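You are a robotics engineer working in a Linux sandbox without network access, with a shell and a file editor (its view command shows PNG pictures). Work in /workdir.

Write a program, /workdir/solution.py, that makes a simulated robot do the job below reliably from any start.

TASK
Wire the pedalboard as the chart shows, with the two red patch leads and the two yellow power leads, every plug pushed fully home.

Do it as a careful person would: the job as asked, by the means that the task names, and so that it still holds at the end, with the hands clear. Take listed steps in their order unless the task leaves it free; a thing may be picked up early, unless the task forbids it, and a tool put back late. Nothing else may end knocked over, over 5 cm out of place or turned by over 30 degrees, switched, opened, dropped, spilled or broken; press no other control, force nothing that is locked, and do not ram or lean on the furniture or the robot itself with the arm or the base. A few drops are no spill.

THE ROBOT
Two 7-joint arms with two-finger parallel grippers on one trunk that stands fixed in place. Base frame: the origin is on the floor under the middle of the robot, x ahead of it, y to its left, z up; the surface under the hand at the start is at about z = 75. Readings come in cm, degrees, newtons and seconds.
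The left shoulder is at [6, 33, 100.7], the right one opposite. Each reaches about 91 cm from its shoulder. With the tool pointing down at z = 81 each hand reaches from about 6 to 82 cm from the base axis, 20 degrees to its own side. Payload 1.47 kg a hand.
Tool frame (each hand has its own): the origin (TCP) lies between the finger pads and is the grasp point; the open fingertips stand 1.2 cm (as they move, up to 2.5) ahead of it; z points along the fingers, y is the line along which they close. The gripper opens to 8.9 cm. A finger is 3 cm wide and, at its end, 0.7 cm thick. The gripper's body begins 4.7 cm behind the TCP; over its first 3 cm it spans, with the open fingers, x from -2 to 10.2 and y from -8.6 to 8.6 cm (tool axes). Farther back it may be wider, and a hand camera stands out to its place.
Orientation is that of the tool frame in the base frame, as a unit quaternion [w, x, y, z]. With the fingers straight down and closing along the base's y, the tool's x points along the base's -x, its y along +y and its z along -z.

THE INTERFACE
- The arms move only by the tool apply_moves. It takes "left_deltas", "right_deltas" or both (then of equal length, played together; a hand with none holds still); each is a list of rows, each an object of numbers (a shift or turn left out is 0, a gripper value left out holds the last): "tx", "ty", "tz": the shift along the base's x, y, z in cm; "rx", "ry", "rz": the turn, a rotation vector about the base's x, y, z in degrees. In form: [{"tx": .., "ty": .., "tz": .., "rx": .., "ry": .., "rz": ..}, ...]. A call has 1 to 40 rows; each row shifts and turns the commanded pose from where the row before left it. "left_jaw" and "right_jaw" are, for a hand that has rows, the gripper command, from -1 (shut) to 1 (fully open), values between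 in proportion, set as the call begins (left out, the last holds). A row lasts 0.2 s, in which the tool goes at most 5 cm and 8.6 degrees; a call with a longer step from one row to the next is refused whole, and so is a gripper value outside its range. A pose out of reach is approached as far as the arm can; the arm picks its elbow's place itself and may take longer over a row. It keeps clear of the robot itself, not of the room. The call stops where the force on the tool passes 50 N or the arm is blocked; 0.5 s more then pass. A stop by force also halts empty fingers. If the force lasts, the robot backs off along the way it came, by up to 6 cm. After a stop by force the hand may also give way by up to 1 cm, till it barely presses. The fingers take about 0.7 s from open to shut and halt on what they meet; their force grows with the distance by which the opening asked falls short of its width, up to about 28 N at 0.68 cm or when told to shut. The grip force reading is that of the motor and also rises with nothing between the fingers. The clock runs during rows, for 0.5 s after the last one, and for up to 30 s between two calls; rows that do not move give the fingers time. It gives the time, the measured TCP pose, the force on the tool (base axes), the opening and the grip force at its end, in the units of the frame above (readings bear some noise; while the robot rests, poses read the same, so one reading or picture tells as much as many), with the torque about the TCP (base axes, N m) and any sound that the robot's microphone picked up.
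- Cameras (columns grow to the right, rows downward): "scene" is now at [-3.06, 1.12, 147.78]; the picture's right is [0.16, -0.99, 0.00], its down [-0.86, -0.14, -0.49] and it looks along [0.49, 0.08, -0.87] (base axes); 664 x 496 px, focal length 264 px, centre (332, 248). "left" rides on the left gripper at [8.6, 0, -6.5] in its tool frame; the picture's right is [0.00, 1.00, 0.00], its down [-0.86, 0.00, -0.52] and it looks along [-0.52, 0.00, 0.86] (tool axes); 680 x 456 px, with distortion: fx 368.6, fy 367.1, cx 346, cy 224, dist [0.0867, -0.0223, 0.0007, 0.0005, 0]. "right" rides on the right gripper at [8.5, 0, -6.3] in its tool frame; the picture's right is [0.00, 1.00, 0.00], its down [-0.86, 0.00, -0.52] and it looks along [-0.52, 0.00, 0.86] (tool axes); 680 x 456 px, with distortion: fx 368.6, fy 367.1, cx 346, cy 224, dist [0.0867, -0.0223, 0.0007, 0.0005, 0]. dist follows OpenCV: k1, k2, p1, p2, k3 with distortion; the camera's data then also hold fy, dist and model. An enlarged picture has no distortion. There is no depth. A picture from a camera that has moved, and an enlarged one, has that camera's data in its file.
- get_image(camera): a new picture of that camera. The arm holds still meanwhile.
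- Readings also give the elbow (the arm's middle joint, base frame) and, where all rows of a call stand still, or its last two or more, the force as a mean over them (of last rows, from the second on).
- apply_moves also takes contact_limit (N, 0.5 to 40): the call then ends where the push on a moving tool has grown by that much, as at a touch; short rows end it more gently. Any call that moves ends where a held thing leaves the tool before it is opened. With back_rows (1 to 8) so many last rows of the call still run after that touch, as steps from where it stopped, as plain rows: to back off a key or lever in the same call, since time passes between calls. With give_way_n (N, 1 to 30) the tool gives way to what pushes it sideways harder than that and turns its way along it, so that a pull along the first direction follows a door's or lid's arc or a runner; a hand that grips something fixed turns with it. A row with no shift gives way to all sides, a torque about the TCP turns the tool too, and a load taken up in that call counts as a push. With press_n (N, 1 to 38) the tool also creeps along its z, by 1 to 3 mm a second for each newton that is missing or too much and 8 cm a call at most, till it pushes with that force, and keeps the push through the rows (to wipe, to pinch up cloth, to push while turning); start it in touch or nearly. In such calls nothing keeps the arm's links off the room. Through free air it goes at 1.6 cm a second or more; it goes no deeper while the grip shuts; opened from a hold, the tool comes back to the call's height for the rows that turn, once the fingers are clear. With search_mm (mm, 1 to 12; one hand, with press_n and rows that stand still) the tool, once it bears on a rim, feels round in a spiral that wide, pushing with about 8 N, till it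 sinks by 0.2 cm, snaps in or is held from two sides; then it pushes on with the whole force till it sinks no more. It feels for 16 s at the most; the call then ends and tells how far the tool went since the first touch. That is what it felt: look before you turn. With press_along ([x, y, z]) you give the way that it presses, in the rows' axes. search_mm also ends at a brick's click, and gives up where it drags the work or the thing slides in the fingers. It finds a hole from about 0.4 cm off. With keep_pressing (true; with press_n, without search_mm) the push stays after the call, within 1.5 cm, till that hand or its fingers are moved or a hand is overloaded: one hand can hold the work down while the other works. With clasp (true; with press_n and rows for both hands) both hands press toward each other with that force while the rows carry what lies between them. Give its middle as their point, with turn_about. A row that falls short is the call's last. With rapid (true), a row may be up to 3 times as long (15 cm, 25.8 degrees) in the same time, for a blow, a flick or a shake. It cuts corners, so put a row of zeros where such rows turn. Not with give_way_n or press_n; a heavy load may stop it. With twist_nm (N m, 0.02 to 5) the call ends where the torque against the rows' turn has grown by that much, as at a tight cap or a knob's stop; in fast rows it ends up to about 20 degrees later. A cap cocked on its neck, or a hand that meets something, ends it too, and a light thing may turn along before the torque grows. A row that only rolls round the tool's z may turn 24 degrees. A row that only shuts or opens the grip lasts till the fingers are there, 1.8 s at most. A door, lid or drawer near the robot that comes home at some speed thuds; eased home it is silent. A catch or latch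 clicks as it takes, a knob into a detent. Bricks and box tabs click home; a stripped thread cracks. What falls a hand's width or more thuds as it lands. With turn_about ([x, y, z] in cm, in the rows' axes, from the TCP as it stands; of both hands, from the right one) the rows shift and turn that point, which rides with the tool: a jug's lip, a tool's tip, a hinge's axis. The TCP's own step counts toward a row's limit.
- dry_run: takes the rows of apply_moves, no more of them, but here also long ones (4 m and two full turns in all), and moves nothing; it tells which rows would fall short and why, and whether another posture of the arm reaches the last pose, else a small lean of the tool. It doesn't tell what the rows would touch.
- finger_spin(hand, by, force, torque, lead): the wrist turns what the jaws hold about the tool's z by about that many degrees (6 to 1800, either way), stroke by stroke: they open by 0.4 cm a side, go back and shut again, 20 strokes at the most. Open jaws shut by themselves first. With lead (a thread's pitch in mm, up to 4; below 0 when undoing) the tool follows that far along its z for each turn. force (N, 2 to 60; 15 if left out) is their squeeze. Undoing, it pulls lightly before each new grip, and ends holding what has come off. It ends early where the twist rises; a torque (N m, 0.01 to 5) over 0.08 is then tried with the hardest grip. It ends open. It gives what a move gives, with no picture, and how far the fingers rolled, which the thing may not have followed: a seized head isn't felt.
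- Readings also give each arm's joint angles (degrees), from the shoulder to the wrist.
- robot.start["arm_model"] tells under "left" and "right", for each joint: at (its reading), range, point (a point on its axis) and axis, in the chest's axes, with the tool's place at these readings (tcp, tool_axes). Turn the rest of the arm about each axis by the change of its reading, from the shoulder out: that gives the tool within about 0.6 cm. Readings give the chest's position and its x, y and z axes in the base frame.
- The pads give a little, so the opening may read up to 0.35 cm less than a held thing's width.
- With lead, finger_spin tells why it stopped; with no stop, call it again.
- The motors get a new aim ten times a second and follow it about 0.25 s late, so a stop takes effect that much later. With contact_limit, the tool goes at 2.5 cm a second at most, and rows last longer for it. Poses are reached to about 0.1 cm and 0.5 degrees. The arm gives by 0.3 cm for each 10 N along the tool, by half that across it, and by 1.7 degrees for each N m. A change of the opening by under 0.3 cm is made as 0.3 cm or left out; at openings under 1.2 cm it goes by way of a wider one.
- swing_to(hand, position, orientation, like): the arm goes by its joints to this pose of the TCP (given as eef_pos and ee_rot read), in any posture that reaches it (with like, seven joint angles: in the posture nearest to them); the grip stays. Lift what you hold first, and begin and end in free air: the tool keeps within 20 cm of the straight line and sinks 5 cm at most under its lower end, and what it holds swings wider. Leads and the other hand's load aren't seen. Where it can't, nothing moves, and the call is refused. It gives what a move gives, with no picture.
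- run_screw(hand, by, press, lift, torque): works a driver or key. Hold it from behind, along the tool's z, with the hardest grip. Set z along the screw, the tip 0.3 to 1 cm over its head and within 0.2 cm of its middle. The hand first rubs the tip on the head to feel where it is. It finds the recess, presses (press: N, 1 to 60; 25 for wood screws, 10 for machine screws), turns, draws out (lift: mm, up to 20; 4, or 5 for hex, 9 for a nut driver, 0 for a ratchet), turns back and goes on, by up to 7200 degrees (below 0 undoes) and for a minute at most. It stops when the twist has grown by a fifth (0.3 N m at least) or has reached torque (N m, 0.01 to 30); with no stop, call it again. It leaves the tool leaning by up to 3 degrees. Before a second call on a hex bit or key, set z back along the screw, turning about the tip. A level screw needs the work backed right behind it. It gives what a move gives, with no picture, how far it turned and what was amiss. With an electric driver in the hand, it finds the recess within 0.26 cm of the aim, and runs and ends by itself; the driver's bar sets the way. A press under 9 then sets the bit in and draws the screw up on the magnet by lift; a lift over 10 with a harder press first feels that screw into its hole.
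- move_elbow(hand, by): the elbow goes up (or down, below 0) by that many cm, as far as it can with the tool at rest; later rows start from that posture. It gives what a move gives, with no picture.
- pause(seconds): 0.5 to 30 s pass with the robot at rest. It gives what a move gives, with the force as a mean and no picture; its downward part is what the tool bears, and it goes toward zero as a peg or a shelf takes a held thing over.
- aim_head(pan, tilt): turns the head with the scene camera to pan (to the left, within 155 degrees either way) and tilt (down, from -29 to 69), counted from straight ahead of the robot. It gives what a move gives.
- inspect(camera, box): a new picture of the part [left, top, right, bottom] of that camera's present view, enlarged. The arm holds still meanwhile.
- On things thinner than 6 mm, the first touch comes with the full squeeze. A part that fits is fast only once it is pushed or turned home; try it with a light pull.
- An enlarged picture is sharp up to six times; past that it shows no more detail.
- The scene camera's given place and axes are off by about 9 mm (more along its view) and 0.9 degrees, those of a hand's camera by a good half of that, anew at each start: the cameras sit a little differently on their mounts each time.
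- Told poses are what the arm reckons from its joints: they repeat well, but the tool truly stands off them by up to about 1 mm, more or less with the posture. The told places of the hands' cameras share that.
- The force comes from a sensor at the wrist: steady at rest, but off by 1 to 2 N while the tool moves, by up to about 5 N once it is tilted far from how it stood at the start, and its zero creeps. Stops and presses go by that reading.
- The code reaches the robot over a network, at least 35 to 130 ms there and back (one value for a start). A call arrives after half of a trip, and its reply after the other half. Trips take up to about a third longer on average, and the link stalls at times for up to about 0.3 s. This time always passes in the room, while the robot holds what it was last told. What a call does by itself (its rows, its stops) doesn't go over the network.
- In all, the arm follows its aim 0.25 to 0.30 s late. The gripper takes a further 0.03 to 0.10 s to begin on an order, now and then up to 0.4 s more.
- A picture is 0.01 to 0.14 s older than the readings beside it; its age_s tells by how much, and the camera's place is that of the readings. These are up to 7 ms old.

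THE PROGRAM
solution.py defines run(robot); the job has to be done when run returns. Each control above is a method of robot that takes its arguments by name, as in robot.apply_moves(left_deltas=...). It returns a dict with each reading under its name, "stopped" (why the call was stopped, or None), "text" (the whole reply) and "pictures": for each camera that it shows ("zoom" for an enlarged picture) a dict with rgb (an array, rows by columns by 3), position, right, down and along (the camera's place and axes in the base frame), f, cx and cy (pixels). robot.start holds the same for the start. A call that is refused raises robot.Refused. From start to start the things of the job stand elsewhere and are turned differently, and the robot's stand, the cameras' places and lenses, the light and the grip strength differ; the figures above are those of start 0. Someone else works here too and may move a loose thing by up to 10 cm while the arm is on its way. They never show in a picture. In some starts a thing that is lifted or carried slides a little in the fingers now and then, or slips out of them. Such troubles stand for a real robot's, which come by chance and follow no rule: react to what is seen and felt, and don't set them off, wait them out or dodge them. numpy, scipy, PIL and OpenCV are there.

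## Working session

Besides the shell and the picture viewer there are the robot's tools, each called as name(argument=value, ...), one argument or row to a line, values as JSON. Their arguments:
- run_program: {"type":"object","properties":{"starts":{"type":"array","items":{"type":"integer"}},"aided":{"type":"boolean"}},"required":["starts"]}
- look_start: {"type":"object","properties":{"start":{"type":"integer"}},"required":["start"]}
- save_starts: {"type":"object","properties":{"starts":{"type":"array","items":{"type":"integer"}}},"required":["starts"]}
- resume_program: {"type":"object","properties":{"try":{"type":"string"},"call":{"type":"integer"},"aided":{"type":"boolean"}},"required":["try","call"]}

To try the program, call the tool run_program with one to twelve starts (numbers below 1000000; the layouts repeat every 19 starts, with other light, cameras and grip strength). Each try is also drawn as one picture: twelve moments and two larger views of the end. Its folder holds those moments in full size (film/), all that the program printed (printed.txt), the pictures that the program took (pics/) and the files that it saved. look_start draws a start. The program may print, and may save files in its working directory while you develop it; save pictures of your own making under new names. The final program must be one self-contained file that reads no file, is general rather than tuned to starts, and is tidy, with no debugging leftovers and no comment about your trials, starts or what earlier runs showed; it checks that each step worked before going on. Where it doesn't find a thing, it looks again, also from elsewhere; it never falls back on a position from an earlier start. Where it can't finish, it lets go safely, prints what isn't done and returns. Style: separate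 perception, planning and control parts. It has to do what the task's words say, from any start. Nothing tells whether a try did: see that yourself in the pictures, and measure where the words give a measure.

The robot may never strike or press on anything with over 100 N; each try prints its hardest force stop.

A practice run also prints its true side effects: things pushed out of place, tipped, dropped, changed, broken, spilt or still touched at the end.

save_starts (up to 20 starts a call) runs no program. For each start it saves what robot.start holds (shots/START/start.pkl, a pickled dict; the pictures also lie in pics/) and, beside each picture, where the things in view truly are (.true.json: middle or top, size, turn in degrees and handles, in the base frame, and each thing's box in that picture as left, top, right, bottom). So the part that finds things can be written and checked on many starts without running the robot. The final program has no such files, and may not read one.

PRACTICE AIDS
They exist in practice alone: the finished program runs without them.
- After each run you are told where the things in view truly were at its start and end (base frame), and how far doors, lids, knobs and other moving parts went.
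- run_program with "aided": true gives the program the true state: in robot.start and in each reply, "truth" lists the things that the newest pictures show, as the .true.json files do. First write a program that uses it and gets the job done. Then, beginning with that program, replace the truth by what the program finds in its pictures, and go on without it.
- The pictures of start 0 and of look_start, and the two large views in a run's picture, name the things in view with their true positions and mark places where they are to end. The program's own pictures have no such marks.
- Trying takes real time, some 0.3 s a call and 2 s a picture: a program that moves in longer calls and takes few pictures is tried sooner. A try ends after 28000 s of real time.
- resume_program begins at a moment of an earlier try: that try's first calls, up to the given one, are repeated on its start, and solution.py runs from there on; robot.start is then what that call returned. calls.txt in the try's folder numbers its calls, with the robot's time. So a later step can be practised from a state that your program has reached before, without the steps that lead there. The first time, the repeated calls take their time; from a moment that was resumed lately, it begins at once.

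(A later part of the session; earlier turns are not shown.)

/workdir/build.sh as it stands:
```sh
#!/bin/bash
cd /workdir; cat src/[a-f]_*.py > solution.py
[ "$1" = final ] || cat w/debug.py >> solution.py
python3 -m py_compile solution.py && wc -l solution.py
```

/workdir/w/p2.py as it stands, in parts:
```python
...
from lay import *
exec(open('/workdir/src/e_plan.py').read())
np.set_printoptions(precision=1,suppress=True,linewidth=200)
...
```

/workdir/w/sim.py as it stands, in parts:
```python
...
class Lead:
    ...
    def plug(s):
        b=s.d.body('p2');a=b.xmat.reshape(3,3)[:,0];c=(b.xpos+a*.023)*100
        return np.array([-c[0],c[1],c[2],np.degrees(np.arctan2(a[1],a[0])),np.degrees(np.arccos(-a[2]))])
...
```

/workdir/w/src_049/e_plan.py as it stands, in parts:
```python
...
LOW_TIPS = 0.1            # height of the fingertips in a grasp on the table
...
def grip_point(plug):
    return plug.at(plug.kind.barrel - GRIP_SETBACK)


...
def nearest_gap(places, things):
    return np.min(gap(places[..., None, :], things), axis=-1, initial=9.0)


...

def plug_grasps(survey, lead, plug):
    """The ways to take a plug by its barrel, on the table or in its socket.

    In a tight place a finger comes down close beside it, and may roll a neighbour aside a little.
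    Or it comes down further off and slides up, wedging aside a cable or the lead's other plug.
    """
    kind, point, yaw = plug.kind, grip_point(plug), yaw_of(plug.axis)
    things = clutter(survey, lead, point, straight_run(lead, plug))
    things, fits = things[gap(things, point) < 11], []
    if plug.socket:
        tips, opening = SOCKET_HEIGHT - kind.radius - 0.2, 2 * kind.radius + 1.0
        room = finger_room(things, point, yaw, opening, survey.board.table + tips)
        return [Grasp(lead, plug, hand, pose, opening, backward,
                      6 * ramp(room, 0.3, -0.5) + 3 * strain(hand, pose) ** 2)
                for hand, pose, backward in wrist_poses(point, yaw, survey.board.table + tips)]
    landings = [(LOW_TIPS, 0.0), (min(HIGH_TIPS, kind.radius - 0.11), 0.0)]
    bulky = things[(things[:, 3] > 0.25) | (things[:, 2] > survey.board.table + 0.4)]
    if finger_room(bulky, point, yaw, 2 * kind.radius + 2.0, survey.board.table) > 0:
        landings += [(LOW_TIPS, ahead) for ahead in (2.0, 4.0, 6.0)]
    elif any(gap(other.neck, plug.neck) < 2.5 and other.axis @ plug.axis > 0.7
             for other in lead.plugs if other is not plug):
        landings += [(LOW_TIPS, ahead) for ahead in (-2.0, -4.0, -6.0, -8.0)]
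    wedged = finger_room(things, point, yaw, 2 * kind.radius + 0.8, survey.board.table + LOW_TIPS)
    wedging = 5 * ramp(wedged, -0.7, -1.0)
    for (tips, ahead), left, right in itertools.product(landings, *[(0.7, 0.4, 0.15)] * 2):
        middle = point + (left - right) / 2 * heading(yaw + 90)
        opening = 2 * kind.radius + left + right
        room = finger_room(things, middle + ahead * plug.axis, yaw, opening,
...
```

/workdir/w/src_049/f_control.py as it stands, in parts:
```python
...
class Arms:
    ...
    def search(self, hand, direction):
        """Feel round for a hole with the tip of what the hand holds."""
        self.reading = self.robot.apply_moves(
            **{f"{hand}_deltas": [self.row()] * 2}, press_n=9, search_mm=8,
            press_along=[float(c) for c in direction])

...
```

```bash
cd /workdir; sed -n 1,330p src/f_control.py
```

```text
# ======================================================================================
# Control: the arms, the cameras and the steps of the job
# ======================================================================================

MOST_STEPS = 26           # the job takes six where nothing is in the way
BACK_OFF = 0.08           # by which fingertips rise off what they have touched


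class Trouble(Exception):
    """A step didn't go as planned; the job goes on from a fresh look at the table."""


class Arms:
    """Moves the two hands and keeps their last readings."""

    def __init__(self, robot):
        self.robot = robot
        self.reading = robot.start
        self.troubles = (Trouble, robot.Refused)

    def pose(self, hand):
        w, x, y, z = self.reading[f"{hand}_ee_rot"]
        turn = Rotation.from_quat([x, y, z, w]) * Rotation.from_euler("x", 180, degrees=True)
        yaw, lean, tilt = turn.as_euler("ZXY", degrees=True)
        return Pose(np.array(self.reading[f"{hand}_eef_pos"], float),
                    EASY_YAW[hand] + wrap(yaw - EASY_YAW[hand]), -tilt, lean)

    def force(self, hand):
        return np.array(self.reading[f"{hand}_contact_force"], float)

    def width(self, hand):
        return self.reading[f"{hand}_gripper_width"]

    def rows(self, ways, shift, turn):
        """Rows that take each hand through its poses, in step, each within `shift` and `turn`."""
        paths = np.array([[np.r_[pose.position, pose.yaw, pose.tilt, pose.lean]
                           for pose in (self.pose(hand), *way)] for hand, way in ways.items()])
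        legs = np.diff(paths, axis=1)
        counts = np.maximum(np.linalg.norm(legs[..., :3], axis=-1) / shift,
                            abs(legs[..., 3:]).sum(-1) / turn).max(0).astype(int) + 1
        rows = {}
        for hand, path in zip(ways, paths):
            stops = [np.linspace(*leg, endpoint=False) for leg in zip(path, path[1:], counts)]
            poses = [Pose(stop[:3], *stop[3:]) for stop in np.concatenate(stops + [path[[-1, -1]]])]
            rows[hand] = [self.row(b.position - a.position,
                                   Rotation.from_matrix(b.axes @ a.axes.T).as_rotvec(degrees=True))
                          for a, b in zip(poses, poses[1:])]
        return rows

    @staticmethod
    def row(shift=(0, 0, 0), spin=(0, 0, 0)):
        return dict(zip(("tx", "ty", "tz", "rx", "ry", "rz"), map(float, np.r_[shift, spin])))

    def play(self, rows, **options):
        """Run each hand's rows; a stop on the way is trouble."""
        for first in range(0, max(map(len, rows.values())), 40):
            self.reading = self.robot.apply_moves(
                **{f"{hand}_deltas": each[first:first + 40] for hand, each in rows.items()},
                **options)
            if self.reading["stopped"]:
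                raise Trouble(self.reading["stopped"])

    def move(self, hand, *poses, speed=20.0, **options):
        self.play(self.rows({hand: poses}, speed / 5, 8.0), **options)

    def nudge(self, hand, shift):
        self.play({hand: [self.row(shift)]})

    def settle(self, hand, pose, **options):
        """Go to a pose and work off what the arm falls short of it."""
        for _ in range(4):
            self.move(hand, pose, speed=10.0, **options)
            now = self.pose(hand)
            miss = np.linalg.norm(now.position - pose.position)
            if miss < 0.07 and abs(now.yaw - pose.yaw) < 0.7:
                return
        if miss > 0.3:
            raise Trouble(f"{hand} hand doesn't reach its place")

    def carry(self, ways):
        """Move slowly, stopping at a tug, and check that the fingers still hold what they held."""
        widths = {hand: self.width(hand) for hand in ways}
        self.play(self.rows(ways, 2.0, 8.0), contact_limit=8)
        if any(self.width(hand) < width - 0.3 for hand, width in widths.items()):
            raise Trouble("a hand has lost its hold")

    def search(self, hand, direction):
        """Feel round for a hole with the tip of what the hand holds."""
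        self.reading = self.robot.apply_moves(
            **{f"{hand}_deltas": [self.row()] * 2}, press_n=9, search_mm=8,
            press_along=[float(c) for c in direction])

    def set_fingers(self, hand, width):
        jaw = float(np.clip(2 * width / 8.9 - 1, -1, 1))
        self.play({hand: [self.row()] * 3}, **{f"{hand}_jaw": jaw})

    def reaches(self, hand, poses):
        rows = self.rows({hand: poses}, 20.0, 60.0)[hand]
        try:
            return "every row is in reach" in self.robot.dry_run(**{f"{hand}_deltas": rows})["text"]
        except self.robot.Refused:
            return False

    def park(self, hand):
        """Take an empty hand up and out of the head's view, the arm always in the same posture."""
        now, goal = self.pose(hand), PARKED[hand]
        if np.linalg.norm(now.position - goal.position) > 1:
            self.move(hand, now.at_height(max(now.position[2], TABLE_Z + 18)), goal)
        if abs(np.subtract(self.reading[f"{hand}_joint angles"], PARKED_JOINTS)).max() > 36:
            turn = np.roll(Rotation.from_matrix(goal.axes).as_quat(), 1)
            self.reading = self.robot.swing_to(hand=hand, position=goal.position.tolist(),
                                               orientation=turn.tolist(), like=PARKED_JOINTS)


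class Eyes:
    """Takes the pictures and keeps what they have shown of the board and the cameras' mounts."""

    def __init__(self, arms):
        self.arms, self.robot = arms, arms.robot
        self.mounts = {camera: NO_MOUNT for camera in HANDS + ("scene",)}
        self.latest = {}         # each camera's last whole picture
        self.board = None

    def look(self, camera):
        self.latest[camera] = self.robot.get_image(camera=camera)["pictures"][camera]
        return View(self.latest[camera], self.mounts[camera])

    def lens(self, camera):
        """The geometry of a camera where it stands now."""
        picture = dict(self.latest[camera])
        if camera in HANDS:
            pose = self.arms.pose(camera)
            picture.update(zip(("right", "down", "along"), CAMERA_AXES @ pose.axes.T),
                           position=pose.position + pose.axes @ CAMERA)
        return View(picture, self.mounts[camera])

    def zoom(self, camera, points):
        """An enlarged view of the part of a camera's picture that holds the points."""
        reply = self.robot.inspect(camera=camera, box=self.lens(camera).box(points))
        return View(reply["pictures"]["zoom"], self.mounts[camera])

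    def zoom_on(self, camera, u_range, v_range, h_range):
        return self.zoom(camera, self.board.at(*np.meshgrid(u_range, v_range, h_range)))

    def front_views(self):
        return [self.zoom_on("scene", (-7, 9), v_range, (4, 8)) for v_range in ((-28, 4), (-4, 28))]

    def table_views(self, camera):
        return [self.zoom_on(camera, (-1, 30), (v - 15, v + 15), (0, 6)) for v in (0, 24, -24)]

    def seek_board(self):
        """The board's rough pose; the head turns where the board isn't in view."""
        for aim in (None, None, (0, 55), (25, 55), (-25, 55), (0, 42), (0, 66)):
            if aim:
                self.arms.reading = self.robot.aim_head(pan=aim[0], tilt=aim[1])
            board = find_board(self.look("scene"))
            if board:
                return board
        raise Trouble("the pedalboard isn't in view")

    def read_chart(self):
        for u_range, v_range in (((-36, -20), (-30, 30)), ((-46, -12), (-42, 42))):
            links = read_chart(self.zoom_on("scene", u_range, v_range, (2, 27)).rgb)
            if links:
                return links
        raise Trouble("the chart can't be read")

    def picture_sockets(self):
        """Pictures of the sockets by each camera, those of the hands from many sides."""
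        pictures = {"scene": [view.picture for view in self.front_views()]}
        self.board = fit_sockets(pictures["scene"], self.board, NO_MOUNT, (3, 3, 0, 3),
                                 (0, 0, 1.5, 0, 0, 1), (7, 0.6)).board
        for hand in HANDS:
            pictures[hand] = []
            for number in range(6):
                self.arms.move(hand, calibration_pose(self.board, hand, number))
                pictures[hand].append(self.look(hand).picture)
                if number == 0:
                    self.board = first_fit(pictures[hand][0], self.board)
            self.arms.park(hand)
        pictures["scene"] += [view.picture for view in self.front_views()]
        return pictures

    def calibrate(self, pictures, table):
        rig = fit_rig(pictures, replace(self.board, table=table))
        if not rig:
            raise Trouble("the cameras don't agree on the sockets")
        self.board, self.mounts = rig

    def track_board(self, views, slacks=(0.6,)):
        """Bring the board's pose up to date; False where too few sockets show near their places."""
        fit = fit_sockets([view.picture for view in views], self.board, self.mounts["scene"],
                          (0.3, 0.3, 0, 0.5), np.zeros(6), slacks)
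        if fit.support >= 2 and fit.board.moved_from(self.board) > 0.06:
            self.board = fit.board
        return fit.support >= 2

    def survey(self, known):
        """Survey the table from the head, and follow the board however far it has gone."""
        views = self.table_views("scene")
        if not self.track_board(views):
            self.board = replace(self.seek_board(), table=self.board.table)
            views = self.table_views("scene")
            if not self.track_board(views, (1.0, 0.6)) and not self.track_board(views, (4, 0.6)):
                raise Trouble("the sockets aren't in view")
        return survey_table(views, self.board, known)

    def glance(self, camera, known, proud):
        """Survey the table with any camera, the board and its sockets taken as they were."""
        return survey_table(self.table_views(camera), self.board, known, proud)

    def hanging_plug(self, hand, place):
        """The plug that hangs near a place, as the head and a hand see it once it is still."""
        around, last = place + 7.0 * np.r_[np.eye(3), -np.eye(3)], None
        for _ in range(5):
            plug = hanging_plug([self.look(hand), self.zoom("scene", around)], place)
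            if plug and last and np.linalg.norm(plug.tip - last.tip) < 0.3:
                return plug
            self.arms.reading = self.robot.pause(seconds=2.0)
            last = plug
        raise Trouble("no plug hangs still where it should")

    def held_plug(self, hand, expected, socket):
        """How a plug lies in the fingers before its socket, as the other hand's camera sees it."""
        pose, board = self.arms.pose(hand), self.board
        plug, hole = pose.place(expected), board.socket(socket)
        around = [plug.tip + plug.axis, plug.at(-2.4), plug.neck + UP, plug.neck - UP,
                  hole + UP + board.inward, hole - UP - board.inward]
        view = self.zoom(OTHER[hand], np.array(around))
        pixel = find_sockets(view, board, 1.0).get(socket)
        if pixel is None:
            views, pixel = self.front_views(), view.project(hole)
            if not self.track_board(views):
                self.track_board(views, (7, 0.6))
        seen, strength = held_plug(view, pixel - view.project(hole), pose, expected)
        return seen if strength > 0.32 else expected


class Hands:
    """Takes plugs, puts them into sockets and lets them go."""

    def __init__(self, arms, eyes):
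        self.arms, self.eyes = arms, eyes
        self.held = {}           # for each hand at work, its plug in the tool's frame, or None
        self.snapped = set()     # the sockets whose plugs snapped home or had a second push
        self.missed = []         # the plugs that a close look didn't show

    def holds(self, hand):
        plug = self.held.get(hand)
        return plug is not None and self.arms.width(hand) > 1.4 * plug.kind.radius

    def come_down(self, hand, pose, slack):
        """Lower open fingers to a pose; a touch within `slack` above it will do as well."""
        arms = self.arms
        arms.move(hand, pose.shifted(7.0 * UP))
        arms.settle(hand, pose.shifted(2.0 * UP), contact_limit=8)
        try:
            arms.move(hand, pose, speed=0.8, contact_limit=6)
        except Trouble:
            if arms.pose(hand).position[2] > pose.position[2] + slack:
                raise
            arms.move(hand, arms.pose(hand).shifted(BACK_OFF * UP))

    def slide_in(self, hand, landing, pose):
        """Touch the table and skim along it to a pose, so that no cable fits under the fingers."""
        self.come_down(hand, landing.shifted(-0.6 * UP), 0.68)
        level = self.arms.pose(hand).position[2] + BACK_OFF / 4
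        self.arms.move(hand, pose.at_height(level), speed=1.5, contact_limit=6)

    def feel_table(self, hand, pose):
        """The table's height, by a touch of the fingertips at about that pose."""
        self.held[hand] = None
        try:
            self.arms.set_fingers(hand, 2.4)
            self.come_down(hand, pose.shifted(-0.8 * UP), 1.6)
            return self.arms.pose(hand).position[2] - FINGER_REACH - BACK_OFF
        finally:
            self.let_go(hand)

    def look_closely(self, hand, plug):
        """A plug as the hand above it sees it. Missed a second time, it counts as hidden."""
        seen = close_look(self.eyes.look(hand), self.eyes.board, plug)
        if not seen and not any(same_plug(plug, old) for old in self.missed):
            self.missed.append(plug)
            raise Trouble("the plug isn't where it was seen")
        return seen or plug

    def shut_on(self, hand, plug):
        arms, pose = self.arms, self.arms.pose(hand)
        arms.set_fingers(hand, 0.0)
        if abs(arms.width(hand) - 2 * plug.kind.radius) > 0.15:
            raise Trouble(f"the fingers shut to {arms.width(hand)} cm")
        self.held[hand] = plug_in_hand(plug, pose)

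    def take(self, grasp):
        """Shut the fingers on a plug or on a cable."""
        arms, hand, plug, pose = self.arms, grasp.hand, grasp.plug, grasp.pose
        self.held[hand] = None
        arms.set_fingers(hand, grasp.opening)
        arms.move(hand, hover_pose(self.eyes.board, pose))
        if not plug:
            self.come_down(hand, pose.shifted(-0.1 * UP), 0.3)
            return arms.set_fingers(hand, 0.0)
        if not plug.socket:
            plug = self.look_closely(hand, plug)
            pose = Pose(pose.position + (grip_point(plug) - grip_point(grasp.plug)) * [1, 1, 0],
                        pose.yaw + wrap(yaw_of(plug.axis) - yaw_of(grasp.plug.axis)))
        if grasp.ahead:
            self.slide_in(hand, pose.shifted(grasp.ahead * grasp.plug.axis), pose)
        else:
            overlap = plug.neck[2] - pose.position[2] + FINGER_REACH
            self.come_down(hand, pose, max(0.15, overlap - 0.15))
        self.shut_on(hand, plug)

    def catch(self, hand, place):
        """Take the plug that hangs from the other hand at about that place."""
        arms = self.arms
        arms.set_fingers(hand, 5.0)
        arms.move(hand, waiting_pose(hand, place, 10.0))
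        plug = self.eyes.hanging_plug(hand, place)
        arms.move(hand, catching_pose(hand, plug, 6.0))
        arms.settle(hand, catching_pose(hand, plug))
        self.shut_on(hand, plug)

    def spread_ways(self, place):
        return {hand: [spread_pose(hand, self.arms.pose(hand), place)] for hand in HANDS}

    def hang(self, hand, place):
        """Have a lead hang from a hand down to a place; the other hand goes along with that end."""
        arms, other = self.arms, OTHER[hand]
```

```bash
cd /workdir; sed -n 330,600p src/f_control.py
```

```text
        arms, other = self.arms, OTHER[hand]
        ways = {hand: [hanging_pose(self.eyes.board, hand, self.held[hand])],
                other: [waiting_pose(other, place + 4.0 * UP, 0.0)]}
        if arms.pose(hand).position[2] < arms.pose(other).position[2] - 4:
            ways = {each: first + ways[each] for each, first in self.spread_ways(place).items()}
        if np.linalg.norm(arms.pose(hand).position - ways[hand][-1].position) > 0.5:
            arms.play(arms.rows(ways, 2.0, 8.0), contact_limit=8)

    def take_far_end(self, hand, place):
        """Catch the lead that hangs from the other hand, and hold it with both side by side.

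        Where a plug slips from either hand on the way there, that hand catches it anew.
        """
        arms, aside = self.arms, waiting_pose(hand, place + [0.0, 12.0 * SIDE[hand], 10.0], 10.0)
        self.held[hand] = None
        arms.move(hand, replace(aside, tilt=-30.0))
        for _ in range(5):
            holders = [each for each in HANDS if self.holds(each)]
            with suppress(*arms.troubles):
                if len(holders) == 1:
                    place = hanging_place(self.eyes.board, holders[0])
                    self.held[OTHER[holders[0]]] = None
                    self.hang(holders[0], place)
                    self.catch(OTHER[holders[0]], place)
                if holders:
                    arms.carry(self.spread_ways(place))
                return

    def depth(self, hand, socket):
        """How far the tip of the held plug is inside a socket."""
        board, plug = self.eyes.board, self.arms.pose(hand).place(self.held[hand])
        return (plug.tip - board.socket(socket)) @ board.inward

    def push_home(self, hand, socket):
        """Feed a plug in as far as it goes, giving way to side loads; True where it snaps home."""
        arms, plug, inward = self.arms, self.held[hand], self.eyes.board.inward
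        deepest = min(plug.kind.shaft + 0.5, free_length(plug) - 0.05)
        self.snapped.discard(socket)
        arms.play({hand: [arms.row()] * 2})
        zero, searched = arms.force(hand), False
        for _ in range(50):
            load, depth = arms.force(hand) - zero, self.depth(hand, socket)
            push = -load @ inward
            if "snap" in arms.reading["text"]:
                self.snapped.add(socket)
            if socket in self.snapped or push > plug.kind.push or depth > deepest:
                break
            if depth < 0.35 and push > 7 + 6 * ramp(depth, 0.1, 0.25):
                if searched:
                    break
                searched = True
                arms.search(hand, inward)
                continue
            feed = 0.15 if push > 12 or (push > 3 and depth < 0.4) else 0.3
            arms.nudge(hand, feed * inward + 0.04 * (load + push * inward))
        arms.nudge(hand, 0.04 * (arms.force(hand) - zero))
        return socket in self.snapped

    def sticks(self, hand, slack):
        """Whether the held plug withstands a light pull; `slack` is the force read in free air."""
        arms, inward = self.arms, self.eyes.board.inward
        for _ in range(3):
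            arms.nudge(hand, -0.15 * inward)
            if (arms.force(hand) - slack) @ inward > 3:
                arms.nudge(hand, 0.15 * inward)
                return True
        return False

    def unplug(self, hand, socket):
        """Draw a plug out of its socket, giving up where the board follows it."""
        arms, inward = self.arms, self.eyes.board.inward
        zero = arms.force(hand)
        self.snapped.discard(socket)
        for _ in range(30):
            load, depth = arms.force(hand) - zero, self.depth(hand, socket)
            pull = load @ inward
            if depth < -0.5:
                break
            if pull > 28 or (pull > 9 and depth < SOCKETS[socket][1].shaft - 1.2):
                arms.nudge(hand, 0.06 * load)
                raise Trouble(f"the plug doesn't come out of {socket}")
            arms.nudge(hand, -0.3 * inward + 0.04 * (load - pull * inward))
        arms.carry({hand: [arms.pose(hand).shifted(-(STAND_OFF + depth) * inward)]})

    def bring(self, hand, socket):
        """Carry a plug to its socket; the other hand keeps up if it holds the lead too."""
        arms, board = self.arms, self.eyes.board
        goals = {hand: aimed_pose(board, hand, self.held[hand], socket)}
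        if self.holds(OTHER[hand]):
            goals[OTHER[hand]] = watching_pose(board, OTHER[hand], socket)
        arms.carry({each: way_between(board, arms.pose(each), goal)
                    for each, goal in goals.items()})

    def plug_in(self, hand, socket):
        """From before a socket: see how the plug lies in the fingers, aim it and push it home."""
        arms, eyes = self.arms, self.eyes
        if OTHER[hand] not in self.held:
            with suppress(Trouble):
                arms.move(OTHER[hand], watching_pose(eyes.board, OTHER[hand], socket))
        for _ in range(3):
            plug = self.held[hand] = eyes.held_plug(hand, self.held[hand], socket)
            if not -0.45 < plug.axis[2] < 0.65 or free_length(plug) < 0.7 * plug.kind.shaft:
                raise Trouble("the plug has slid too far in the fingers")
            arms.settle(hand, aimed_pose(eyes.board, hand, plug, socket, 0.6), contact_limit=6)
            slack = arms.force(hand)
            if self.push_home(hand, socket) or self.sticks(hand, slack):
                return
            arms.move(hand, aimed_pose(eyes.board, hand, plug, socket), speed=4.0)
        raise Trouble(f"the plug doesn't go into {socket}")

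    def let_go(self, hand):
        """Open the fingers, draw them up gently, out of the cables, and park the hand."""
        arms, inward = self.arms, self.eyes.board.inward
        del self.held[hand]
        for opening, rise in ((max(arms.width(hand), 1.0) + 1.0, 3.5), (4.5, 6.0)):
            with suppress(*arms.troubles):
                arms.set_fingers(hand, opening)
                back = -rise * arms.pose(hand).axes[:, 2]
                back -= max(back @ inward, 0.0) * inward
                arms.move(hand, arms.pose(hand).shifted(back), contact_limit=8)
        with suppress(*arms.troubles):
            arms.park(hand)


class Job:
    """Surveys the table, picks the next step and carries it out, till the wiring is done."""

    def __init__(self, robot):
        self.arms = Arms(robot)
        self.eyes = Eyes(self.arms)
        self.hands = Hands(self.arms, self.eyes)
        self.troubles = self.arms.troubles
        self.links = None
        self.known = []          # the leads as last seen or handled
        self.taken = []          # the steps so far

    def prepare(self):
        """Read the chart, and measure the board, the table and the cameras' mounts."""
        eyes = self.eyes
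        self.park()
        eyes.board = eyes.seek_board()
        links = eyes.read_chart()
        pictures = eyes.picture_sockets()
        eyes.calibrate(pictures, TABLE_Z)
        hand, pose = touching_pose(eyes.glance("scene", [], {}))
        eyes.calibrate(pictures, self.hands.feel_table(hand, pose))
        self.links = links

    def park(self):
        for hand in sorted(HANDS, key=lambda hand: -self.arms.pose(hand).position[2]):
            with suppress(*self.troubles):
                self.arms.park(hand)

    def feasible(self, grasp, way=()):
        poses = [hover_pose(self.eyes.board, grasp.pose), grasp.pose, *way]
        return self.arms.reaches(grasp.hand, poses)

    def put_down(self, survey, lead, wired, which):
        """Have these hands lay what they still hold on clear table, one after the other."""
        arms = self.arms
        for hand in which:
            anchors = [plug.tail for plug in wired.plugs]
            anchors += [arms.pose(OTHER[hand]).position] * self.hands.holds(OTHER[hand])
            if 0.08 < arms.width(hand) < 2.5:
                with suppress(*self.troubles):
                    arms.carry({hand: resting_way(survey, lead, arms.pose(hand), anchors)})
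            self.hands.let_go(hand)

    def wire(self, survey, step, wired):
        """Put a step's plugs into their sockets; each one that is in joins the lead `wired`."""
        hands, lead = self.hands, step.grasp.lead
        self.arms.carry({step.grasp.hand: step.way})
        if len(step.sockets) == 2:
            with suppress(*self.troubles):
                hands.take_far_end(OTHER[step.grasp.hand], step.spot)
        for hand in HANDS * len(step.sockets):
            loose = [each for each in hands.held if not hands.holds(each)]
            self.put_down(survey, lead, wired, loose)
            if hand in hands.held:
                with suppress(*self.troubles):
                    if len(step.sockets) == 2:
                        hands.bring(hand, step.sockets[hand])
                    hands.plug_in(hand, step.sockets[hand])
                    wired.plugs.append(plug_in_socket(self.eyes.board, step.sockets[hand]))
                    hands.let_go(hand)

    def carry_out(self, survey, step):
        hands, grasp, lead = self.hands, step.grasp, step.grasp.lead
        hands.take(grasp)
        if not step.sockets:
            self.arms.carry({grasp.hand: step.way})
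        elif not step.way:
            hands.push_home(grasp.hand, grasp.socket)
            hands.snapped.add(grasp.socket)
        else:
            if grasp.socket:
                hands.unplug(grasp.hand, grasp.socket)
            ends = [plug for plug in lead.plugs if plug.socket and plug is not grasp.plug]
            wired = Lead(lead.kind, ends, None)
            self.known = [other for other in self.known if other is not lead] + [wired]
            try:
                self.wire(survey, step, wired)
            finally:
                self.put_down(survey, lead, wired, list(hands.held))

    def unseated(self, survey):
        """The sockets whose plugs stand out, or neither snapped nor show that they are home."""
        return [name for name, by in survey.proud.items()
                if (by is not None and by > 0.35)
                or (name not in self.hands.snapped and (by is None or by > 0.15))]

    def look_round(self):
        """Survey the table from the head and, while plugs are missing, from the hands too."""
        survey = self.eyes.survey(self.known)
        for hand in HANDS:
            if survey.missing:
                with suppress(*self.troubles):
                    self.arms.move(hand, overview_pose(survey.board, hand))
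                    survey = min(survey, self.eyes.glance(hand, self.known, survey.proud),
                                 key=lambda each: each.missing)
                self.park()
        self.known = survey.leads
        return survey

    def advance(self, survey):
        """Take the best step that the arms can make; False where there is none."""
        steps = next_steps(survey, self.links, self.unseated(survey), self.taken)
        step = next((step for step in steps[:40] if self.feasible(step.grasp, step.way)), None)
        if step:
            self.taken.append(step)
            with suppress(*self.troubles):
                self.carry_out(survey, step)
            for hand in list(self.hands.held):
                self.hands.let_go(hand)
        return step is not None

    def work(self):
        """Do the job, and give what is left undone."""
        undone, idle = ["the board and its chart weren't made out"], 0
        while idle < 4:
            idle += 1
            with suppress(*self.troubles):
                if not self.links:
                    self.prepare()
                survey = self.look_round()
                undone = [f"no lead joins {a} and {b}" for a, b in open_links(survey, self.links)]
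                undone += [f"the plug in {name} isn't fully home" for name in self.unseated(survey)]
                if not undone or len(self.taken) == MOST_STEPS:
                    break
                if self.advance(survey) or (idle > 1 and self.advance(without_loops(survey))):
                    idle = 0
            self.park()
        return undone


def run(robot):
    for item in Job(robot).work():
        print("Not done:", item)
```

```bash
cd /workdir; cat w/cmp.py; cat w/sum.sh; cat w/debug.py; ls runs | tail -30
```

```text
import sys,glob; sys.path.insert(0,'/workdir/w')
from p2 import *
import multiprocessing as mp
OLD=dict(globals()); exec(open('/workdir/w/src_042/e_plan.py').read(),OLD)
def one(f):
    try:
        V,b,known,d=loads(f); s=survey_table(V,b,known)
        if not open_links(s,LINKS): return None
        a=OLD['next_steps'](s,LINKS,[],[]); n=next_steps(s,LINKS,[],[])
        k=lambda st: show(b,st[0]) if st else 'none'
        key=lambda st: re.sub(r' @\S+| c[-\d.]+$','',k(st))
        tag='*' if n and len(n[0].way)>1 and n[0].way[-3:][0].tilt and len(n[0].sockets or [])==2 else ' '
        if key(a)!=key(n) or tag=='*' or '-a' in sys.argv: return f"{f[5:]} L{int(f.split('start')[1].split('/')[0])%19} {k(a)}  ==>{tag} {distinct(b,n,2)}"
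    except Exception as e: return f+' ERR '+repr(e)
import re
if __name__=='__main__':
    with mp.Pool(2) as p:
        for r in p.imap(one,[f for f in sys.argv[1:] if f!='-a']):
            if r: print(r,flush=True)
#!/bin/bash
# one line a run, and its troubles
for d in "$@"; do echo "== $d $(grep -c '^STEP' $d/log.txt) steps $(W=400 w/lg.sh $d | grep '^SURVEY' | tail -1 | cut -c1-90) $(cat $d/printed.txt)"
grep -e TROUBLE -e REFUSED -e 'False' -e PUTDOWN -e REHANG -e 'dry:' -e thud -e 'held [0-9]* s 0\.[0-3]' -e 'held [0-9]* s -' -e 'since the first' $d/log.txt | grep -v 'TROUBLE 4[0-9] ' | sed 's/the force on the tool changed.*/TOUCH/; s/; the commanded.*//' | cut -c1-130; done


# ---------------- practice-only logging ----------------
import pickle as _pk, time as _time
np.set_printoptions(precision=2, suppress=True, linewidth=220)
_log = open("log.txt", "w"); _S = {"n": 0, "h": 0, "t0": _time.time()}
def L(*a): print(*a, file=_log, flush=True)
def _enc(p):
    p = dict(p); p["rgb"] = cv2.imencode(".png", p["rgb"])[1]; return p
def _wrap(owner, name, after=None, before=None):
    f = getattr(owner, name) if owner else globals()[name]
    def g(*a, **k):
        if before: before(*a, **k)
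        r = f(*a, **k)
        if after: after(r, *a, **k)
        return r
    setattr(owner, name, g) if owner else globals().__setitem__(name, g)
def _loc(p): return _S["job"].eyes.board.local(p)
def _pl(p): return p.socket or "(%.1f,%.1f,%d)" % (*_loc(p.neck)[:2], wrap(yaw_of(p.axis) - _S["job"].eyes.board.yaw))
def _survey(s, views, board, known, proud=None):
    _S["n"] += 1; _S["survey"] = s
    t = s.table; im = np.zeros(t.points.shape, np.float32); best = np.zeros(t.points.shape[:2])
    for v in views:
        m = v.margin(t.points); c = v.sample(t.points); c *= 95 / max(np.median(c[m > 0]), 60); im[m > best] = c[m > best]; best = np.maximum(best, m)
    im = np.ascontiguousarray(np.clip(im, 0, 255).astype(np.uint8)[:, ::-1])
    def px(P):
        c = t.cells(P); return np.stack([im.shape[1] - 1 - c[..., 1], c[..., 0]], -1).round().astype(np.int32)
    for k, l in enumerate(s.leads):
        col = [(0, 255, 255), (255, 255, 255), (0, 120, 255), (255, 0, 255), (0, 255, 0), (0, 0, 0)][k % 6]
        for q in px(l.cable)[::2]: cv2.circle(im, tuple(map(int, q)), 1, col, -1)
        for p in l.plugs: cv2.line(im, tuple(map(int, px(p.neck))), tuple(map(int, px(p.tip))), col, 1)
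    cv2.putText(im, "%d" % _S["n"], (5, 30), 0, 1, (255, 255, 255), 2)
    cv2.imwrite("sv%02d.jpg" % _S["n"], im[:, :, ::-1])
    _pk.dump(dict(pics=[_enc(v.picture) for v in views], mount=_S["job"].eyes.mounts[_S["cam"]], board=(board.x, board.y, board.table, board.yaw),
                  known=[[(p.kind.colour, p.neck, p.axis, p.socket) for p in l.plugs] for l in known], truth=_S.get("truth")), open("sv%02d.pkl" % _S["n"], "wb"))
    L("SURVEY" if _S["cam"] == "scene" else "HANDVIEW", _S["n"], "call", _S["calls"], "t", _S["job"].arms.reading["t"], "board %.2f %.2f %.2f" % (board.x, board.y, board.yaw), [l.kind.colour[0] + ":" + "-".join(map(_pl, l.plugs)) for l in s.leads],
      {k: v if v is None else round(float(v), 2) for k, v in s.proud.items()})
_wrap(None, "survey_table", _survey)
def _uv(p): return "(%.1f,%.1f)" % tuple(_loc(p)[:2])
def _gr(g): return (_pl(g.plug) if g.plug else "pinch" + _uv(g.pose.position)) + ("^" if 2.8 < g.pose.position[2] - _S["job"].eyes.board.table < 4 else "") + " %s %d/%.1f" % (g.hand, g.pose.yaw, g.opening) + (" AHEAD%.1f" % g.ahead if g.ahead else "")
def _step(self, survey, st):
    two = st.sockets and len(st.sockets) == 2; b = survey.board
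    L("STEP", st.grasp.lead.kind.colour[0], _gr(st.grasp), "->", "+".join(st.sockets.values()) if st.sockets else "TOW " + _uv(st.way[1].position),
      "HANG" + "LOW" * (len(st.way) > 4) + "BACK" * st.grasp.backward + " w%d" % winding(st.grasp.lead, st.grasp.plug) if two else "",
      "@" + _uv(st.spot) if st.spot is not None else "", "RESEAT" if not st.way else "", "c%.1f" % st.cost)
_wrap(Job, "carry_out", before=_step)
_hp = hanging_plug
def hanging_plug(views, place):
    t0 = _time.process_time(); r = _hp(views, place); _S["g"] = _S.get("g", 0) + 1
    T = [t for t in _S.get("truth") or [] if t["name"] == "power plug" and np.linalg.norm(place - t["centre"]) < 12]
    true = np.array(T[0]["centre"]) + 1.1 * UP if T else None
    L("  hang", _S["g"], r and r.neck - place, "err", r.at(1.1) - true + 1.1 * UP if r and T else None, "ax", r and r.axis[:2], "true", true - place if T else None, T and T[0].get("tilt"), "%.1fs" % (_time.process_time() - t0))
    _pk.dump(dict(pics=[_enc(v.picture) for v in views], mounts=_S["job"].eyes.mounts, hand=_S["catcher"], place=place, true=true), open("hang%02d.pkl" % _S["g"], "wb"))
    return Plug(POWER, true, -UP) if T and FALLBACK and not (r and np.linalg.norm(r.neck - true) < 0.6) else r
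FALLBACK = False
_wrap(Hands, "catch", lambda r, self, hand, place: L("  caught", self.holds(hand), self.arms.width(hand), *[self.arms.reading[h + "_joint angles"] for h in (hand, OTHER[hand])]), lambda self, hand, place: _S.__setitem__("catcher", hand))
def _inhand(pose, e, T):
    T = [t for t in T or [] if t["name"].endswith("plug")]
    if not T: return None, ""
    w = pose.place(e); c = (w.tip + w.tail) / 2; best = min(T, key=lambda t: np.linalg.norm(c - t["centre"]))
    return best, "truth-prior %s tilt %s yaw %.0f" % ((np.array(best["centre"]) - c) @ pose.axes, best.get("tilt"), wrap(best["yaw"] + 90 - yaw_of(w.axis)))
def _held(r, view, offset, pose, e):
    _S["h"] += 1; eyes = _S["job"].eyes; best, tr = _inhand(pose, r[0], _S.get("truth")); b = eyes.board; hand = _S["hand"]
    L("  held", _S["h"], "s %.2f dtip" % r[1], (r[0].tip - e.tip)[::2] * [np.sign(e.axis[0]), -1], "pitch %.1f" % np.degrees(np.arcsin(-r[0].axis[2])), "off", offset.round(), "w", eyes.arms.width(hand), tr)
    _pk.dump(dict(hand=hand, side=_enc(view.picture), mounts=eyes.mounts, offset=offset, board=(b.x, b.y, b.table, b.yaw),
                  pose=(pose.position, pose.yaw, pose.tilt, pose.lean), e=(e.kind.colour, e.neck, e.axis), truth=best), open("held%02d.pkl" % _S["h"], "wb"))
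_wrap(None, "held_plug", _held)
def _close(r, view, board, plug): L("  close", r and _pl(r))
_wrap(None, "close_look", _close)
_wrap(Hands, "plug_in", before=lambda self, hand, socket: _S.__setitem__("hand", hand))
def _pre_push(self, hand, socket): _S["push"] = (hand, self.held[hand], socket, self.arms.force(hand), [])
def _post_push(r, self, hand, socket):
    tr = _S.pop("push")[-1]
    L("  push", socket, r, socket in self.snapped, "n", len(tr), "peak %.1f" % max(x[3] for x in tr), "end(u,v,h)", np.array(tr[-1][:3]), "|", " ".join("%.2f:%.0f/%.0f" % (-x[0], x[3], x[4]) for x in tr if x[3] > 2 or x[4] > 2))
_wrap(Hands, "push_home", _post_push, _pre_push)
def _post_pull(r, self, hand, socket):
    L("  pull", " ".join("%.2f:%.0f/%.0f" % (-x[0], x[3], x[4]) for x in _S.pop("push")[-1]))
_wrap(Hands, "unplug", _post_pull, _pre_push)
_wrap(Arms, "park", lambda r, self, hand: L("    park", hand, self.reading[hand + "_elbow"], self.reading[hand + "_joint angles"]))
class _Spy:
    def __init__(s, r): s.r = r; s.start = r.start; s.Refused = r.Refused; _S["calls"] = 0
    def __getattr__(s, name):
        def call(**k):
            _S["calls"] += 1
            try: r = getattr(s.r, name)(**k)
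            except s.Refused as e: L("  REFUSED", name, str(e)[:200]); raise
            if name == "swing_to": L("  swing", k["hand"])
            if r.get("truth") and r.get("pictures"): _S["truth"] = r["truth"]
            extra = [l for l in r["text"].split("\n") if not l.startswith(("t:", "left", "right", "chest", "head"))]
            if name == "dry_run":
                if "every row" not in r["text"]: L("  dry:", r["text"][:200].replace("\n", " "))
            elif name == "apply_moves":
                if extra and extra != ["heard: snap"]: L("  [%d]" % _S["calls"], extra)
                if "push" in _S:
                    hand, held, socket, f0, tr = _S["push"]; a = _S["job"].arms; a.reading = r; b = _S["job"].eyes.board
                    f = a.force(hand) - f0; tip = b.local(a.pose(hand).place(held).tip) - b.local(b.socket(socket)); pu = -f @ b.inward
                    tr.append((*tip, pu, np.linalg.norm(f + pu * b.inward)))
            return r
        return call
_wrap(Hands, "hang", before=lambda self, hand, place: np.linalg.norm(self.arms.pose(hand).position - hanging_pose(self.eyes.board, hand, self.held[hand]).position) > 0.5 and L("  REHANG", hand, [self.arms.width(h) for h in HANDS]))
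_wrap(Hands, "sticks", lambda r, *a: L("  STICKS", r))
_wrap(Job, "put_down", before=lambda self, s, l, w, which: which and L("  PUTDOWN", which, [self.arms.width(h) for h in which]))
_wrap(Hands, "let_go", before=lambda *a: ("push" in _S and L("  trace", " ".join("%.2f:%.0f/%.0f" % (-x[0], x[3], x[4]) for x in _S.pop("push")[-1]))))
_wrap(Job, "__init__", lambda r, self, robot: _S.__setitem__("job", self))
_wrap(Trouble, "__init__", before=lambda self, *a: L("  TROUBLE", _S["calls"], *a))
_wrap(Eyes, "calibrate", lambda r, self, *a: (L("CAL table %.2f" % self.board.table, *self.mounts.values()), _pk.dump(self.mounts, open("mounts.pkl", "wb"))))
_wrap(Eyes, "glance", before=lambda self, camera, *a: _S.__setitem__("cam", camera))
_wrap(Eyes, "survey", before=lambda self, known: _S.__setitem__("cam", "scene"))
_run = run
def run(robot):
    _run(_Spy(robot)); L("END real %.0f s" % (_time.time() - _S["t0"]))

_wrap(Hands, "slide_in", lambda r, self, hand, *a: L("  slid", "%.2f" % (self.arms.pose(hand).position[2] - FINGER_REACH - self.eyes.board.table)))
_wrap(None, "without_loops", before=lambda *a: L("  LASTRESORT"))
047_start21
047_start211
047_start40
047_start59
047_start78
047_start97
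048_start116
048_start135
048_start154
048_start173
048_start192
048_start2
048_start21
048_start211
048_start40
048_start59
048_start78
048_start97
049_start116
049_start135
049_start154
049_start173
049_start2
049_start21
049_start306
049_start344
049_start40
049_start59
049_start78
049_start97
```

```bash
cd /workdir; python3 - <<'E'
p='src/e_plan.py'; s=open(p).read()
s=s.replace('''def plug_grasps(survey, lead, plug):
    """The ways to take''','''def barred(things, plug, ahead):
    """Whether a cable lies across a plug's axis, where fingers sliding up would shove it along."""
    axis = grip_point(plug) + np.linspace(1.0, ahead, 12)[:, None] * plug.axis
    return nearest_gap(axis, things).min() < 0.3


def plug_grasps(survey, lead, plug):
    """The ways to take''')
s=s.replace('''        landings += [(LOW_TIPS, ahead) for ahead in (2.0, 4.0, 6.0)]
''','''        landings += [(LOW_TIPS, ahead) for ahead in (2, 4, 6) if not barred(things, plug, ahead)]
''')
open(p,'w').write(s)
E
grep -l AHEAD runs/04[3-9]*/log.txt | wc -l; grep -H 'AHEAD[0-9]' runs/04[2349]*/log.txt | cut -c1-150; cat w/p2.py
```

```text
51
runs/042_start287/log.txt:STEP y (19.1,-6.1,-96) left -95/2.1 AHEAD6.0 -> chorus DC+supply 9V HANG w-181 @(18.8,7.2)  c17.4
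runs/044_start306/log.txt:STEP y (25.2,-0.0,103) left 105/1.8 AHEAD6.0 -> delay DC+supply 12V HANG w-183 @(18.8,7.2)  c24.6
runs/044_start382/log.txt:STEP y (19.8,-5.9,-105) left -103/2.4 AHEAD4.0 -> chorus DC+supply 9V HANG w-190 @(18.8,7.2)  c17.2
runs/049_start116/log.txt:STEP y (19.7,-5.9,-103) right -102/2.4 AHEAD4.0 -> chorus DC+supply 9V HANG w-188 @(19.0,-0.8)  c14.0
runs/049_start135/log.txt:STEP y (13.7,-22.0,-111) right -109/2.4 AHEAD2.0 -> supply 12V    c4.6
runs/049_start154/log.txt:STEP y (19.1,-6.2,-96) right -95/2.1 AHEAD6.0 -> chorus DC+supply 9V HANG w-180 @(19.0,-0.9)  c17.3
runs/049_start21/log.txt:STEP y (19.1,-6.1,-96) right -95/2.1 AHEAD6.0 -> chorus DC+supply 9V HANG w-182 @(19.0,-0.8)  c15.9
runs/049_start306/log.txt:STEP y (19.1,-6.1,-96) right -94/2.1 AHEAD6.0 -> chorus DC+supply 9V HANG w-181 @(19.0,-0.8)  c15.7
runs/049_start344/log.txt:STEP y (19.1,-6.1,-96) right -95/2.1 AHEAD6.0 -> chorus DC+supply 9V HANG w-180 @(19.0,-0.9)  c15.2
runs/049_start344/log.txt:STEP y (13.9,-18.6,-101) right -99/2.4 AHEAD4.0 -> supply 12V    c8.0
runs/049_start344/log.txt:STEP y (18.1,-19.4,-86) right -85/2.4 AHEAD4.0 -> supply 12V    c9.8
runs/049_start40/log.txt:STEP y (19.7,-6.0,-104) right -102/2.4 AHEAD4.0 -> chorus DC+supply 9V HANG w-188 @(19.0,-0.8)  c14.8
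runs/049_start59/log.txt:STEP y (19.1,-6.1,-95) right -94/2.1 AHEAD6.0 -> chorus DC+supply 9V HANG w-177 @(19.0,-0.8)  c18.1
runs/049_start78/log.txt:STEP y (19.2,-6.1,-99) right -98/2.4 AHEAD6.0 -> chorus DC+supply 9V HANG w-185 @(19.0,-0.9)  c14.0
runs/049_start97/log.txt:STEP y (19.5,-6.2,-101) right -100/2.4 AHEAD4.0 -> chorus DC+supply 9V HANG w-186 @(19.0,-0.9)  c14.3
import sys,time; sys.path.insert(0,'/workdir/w')
from lay import *
exec(open('/workdir/src/e_plan.py').read())
np.set_printoptions(precision=1,suppress=True,linewidth=200)
LINKS=[('fuzz OUT','chorus IN'),('chorus OUT','delay IN'),('chorus DC','supply 9V'),('delay DC','supply 12V')]
def pl(b,p): return p.socket or "(%.0f,%.0f,%d)" % (*b.local(p.neck)[:2], wrap(yaw_of(p.axis) - b.yaw))
def uv(b,p): return "(%.0f,%.0f)"%tuple(b.local(p)[:2])
def how(st): return 'L'*(len(st.way)>4)+'B'*st.grasp.backward
def show(b,st):
    g=st.grasp;w=(pl(b,g.plug) if g.plug else 'pinch'+uv(b,g.pose.position))+('^' if 2.8<g.pose.position[2]-b.table<4 else '')
    to='+'.join(st.sockets.values()) if st.sockets else uv(b,st.way[-1].position)
    if not st.sockets: to="TOW"+uv(b,st.way[1].position)
    if st.sockets and len(st.sockets)==2: to=to[:5]+how(st)
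    return f"{g.lead.kind.colour[0]}{w}>{to}{' @'+uv(b,st.spot) if st.spot is not None else ''} {g.hand[0]}{g.pose.yaw:.0f}/{g.opening:.1f}{'%+.1f'%g.ahead if g.ahead else ''} c{st.cost:.1f}"
def loads(f):
    d=pickle.load(open(f,'rb'))
    for p in d['pics']: p['rgb']=cv2.imdecode(p['rgb'],1)
    b=Board(*d['board']);K={'red':JACK,'yellow':POWER}
    known=[Lead(K[l[0][0]],[Plug(K[c],n,a,s) for c,n,a,s in l],None) for l in d['known'] if l]
    return [View(p,d['mount']) for p in d['pics']],b,known,d
def distinct(b,steps,n):
    out=[];seen=set()
    for x in steps:
        k=show(b,x).rsplit(' ',2)[0]
        if k not in seen: seen.add(k);out.append(show(b,x))
        if len(out)==n: break
    return ' | '.join(out)
if __name__=='__main__':
  for f in sys.argv[1:] or range(19):
    if str(f).isdigit(): V,b=layout(int(f));known=[]
    else: V,b,known,d=loads(f)
    t0=time.time();s=survey_table(V,b,known);t1=time.time()
    st=next_steps(s,LINKS,[],[])
    print(str(f)[-20:],'%.1f %.1f'%(t1-t0,time.time()-t1),distinct(b,st,3))
```

```bash
cd /workdir; sed -i 's#w/src_042/e_plan.py#w/src_049/e_plan.py#; s/ or tag==.\*. or/ or/' w/cmp.py
python3 - <<'E' > w/l.txt
import glob,re
for f in sorted(glob.glob('runs/049*/log.txt')):
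    n=None
    for l in open(f):
        if l.startswith(('SURVEY','HANDVIEW')): n=int(l.split()[1])
        if l.startswith('STEP') and re.search(r'AHEAD\d',l): print(f.replace('log.txt','sv%02d.pkl'%n))
E
timeout 200 python3 w/cmp.py -a $(cat w/l.txt)
```

```text
049_start116/sv06.pkl L2 y(20,-6,-103)>choru @(19,-1) r-102/2.4+4.0 c14.0  ==>* y(20,-6,-103)>choru @(19,-1) r-102/2.4+4.0 c14.0 | y(20,-6,-103)>choruB @(19,-1) r78/2.4+4.0 c16.9
049_start135/sv09.pkl L2 y(14,-22,-111)>supply 12V r-109/2.4+2.0 c4.6  ==>  y(14,-22,-111)>supply 12V r-109/2.4+2.0 c4.6 | ydelay DC>delay @(19,-1) r2/2.0 c9.0
049_start154/sv06.pkl L2 y(19,-6,-96)>choru @(19,-1) r-95/2.1+6.0 c17.3  ==>* y(19,-6,-96)>choru @(19,-1) r-95/2.1+6.0 c17.3 | y(19,-6,-96)>choruB @(19,-1) r85/2.1+6.0 c20.7
049_start21/sv06.pkl L2 y(19,-6,-96)>choru @(19,-1) r-96/2.1+6.0 c15.9  ==>* y(19,-6,-96)>choru @(19,-1) r-96/2.1+6.0 c15.9 | y(19,-6,-96)>choruB @(19,-1) r84/2.1+6.0 c19.2
049_start306/sv06.pkl L2 y(19,-6,-96)>choru @(19,-1) r-95/2.1+6.0 c15.7  ==>* y(19,-6,-96)>choru @(19,-1) r-95/2.1+6.0 c15.7 | y(19,-6,-96)>choruB @(19,-1) r85/2.1+6.0 c19.1
049_start344/sv06.pkl L2 y(19,-6,-96)>choru @(19,-1) r-95/2.1+6.0 c15.2  ==>* y(19,-6,-96)>choru @(19,-1) r-95/2.1+6.0 c15.2 | y(19,-6,-96)>choruB @(19,-1) r85/2.1+6.0 c18.5
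049_start344/sv08.pkl L2 y(14,-19,-101)>supply 12V r-100/2.4+4.0 c8.0  ==>  y(14,-19,-101)^>supply 12V r-100/2.4 c3.5 | ydelay DC>delay @(19,-1) r1/2.0 c9.0
049_start344/sv09.pkl L2 ydelay DC>delay @(19,-1) r1/2.0 c9.0  ==>  ydelay DC>delay @(19,-1) r1/2.0 c9.0 | y(18,-19,-86)>supply 12V r-86/2.4+4.0 c9.8
049_start40/sv07.pkl L2 y(20,-6,-104)>choru @(19,-1) r-103/2.4+4.0 c14.8  ==>* y(20,-6,-104)>choru @(19,-1) r-103/2.4+4.0 c14.8 | y(20,-6,-104)>choruB @(19,-1) r77/2.4+4.0 c17.7
049_start59/sv06.pkl L2 y(19,-6,-95)>choru @(19,-1) r-95/2.1+6.0 c18.1  ==>* y(19,-6,-95)>choru @(19,-1) r-95/2.1+6.0 c18.1 | y(19,-6,-95)>choruB @(19,-1) r85/2.1+6.0 c21.5
049_start78/sv07.pkl L2 y(19,-6,-99)>choru @(19,-1) r-98/2.4+6.0 c14.0  ==>* y(19,-6,-99)>choru @(19,-1) r-98/2.4+6.0 c14.0 | y(19,-6,-99)>choruB @(19,-1) r82/2.4+6.0 c17.2
049_start97/sv06.pkl L2 y(19,-6,-101)>choru @(19,-1) r-100/2.4+4.0 c14.3  ==>* y(19,-6,-101)>choru @(19,-1) r-100/2.4+4.0 c14.3 | y(19,-6,-101)>choruB @(19,-1) r80/2.4+4.0 c17.4
```

```bash
cd /workdir; ./build.sh; awk 'length>100' src/*.py; rm -rf w/src_050; cp -r src w/src_050
```

```text
2343 solution.py
```

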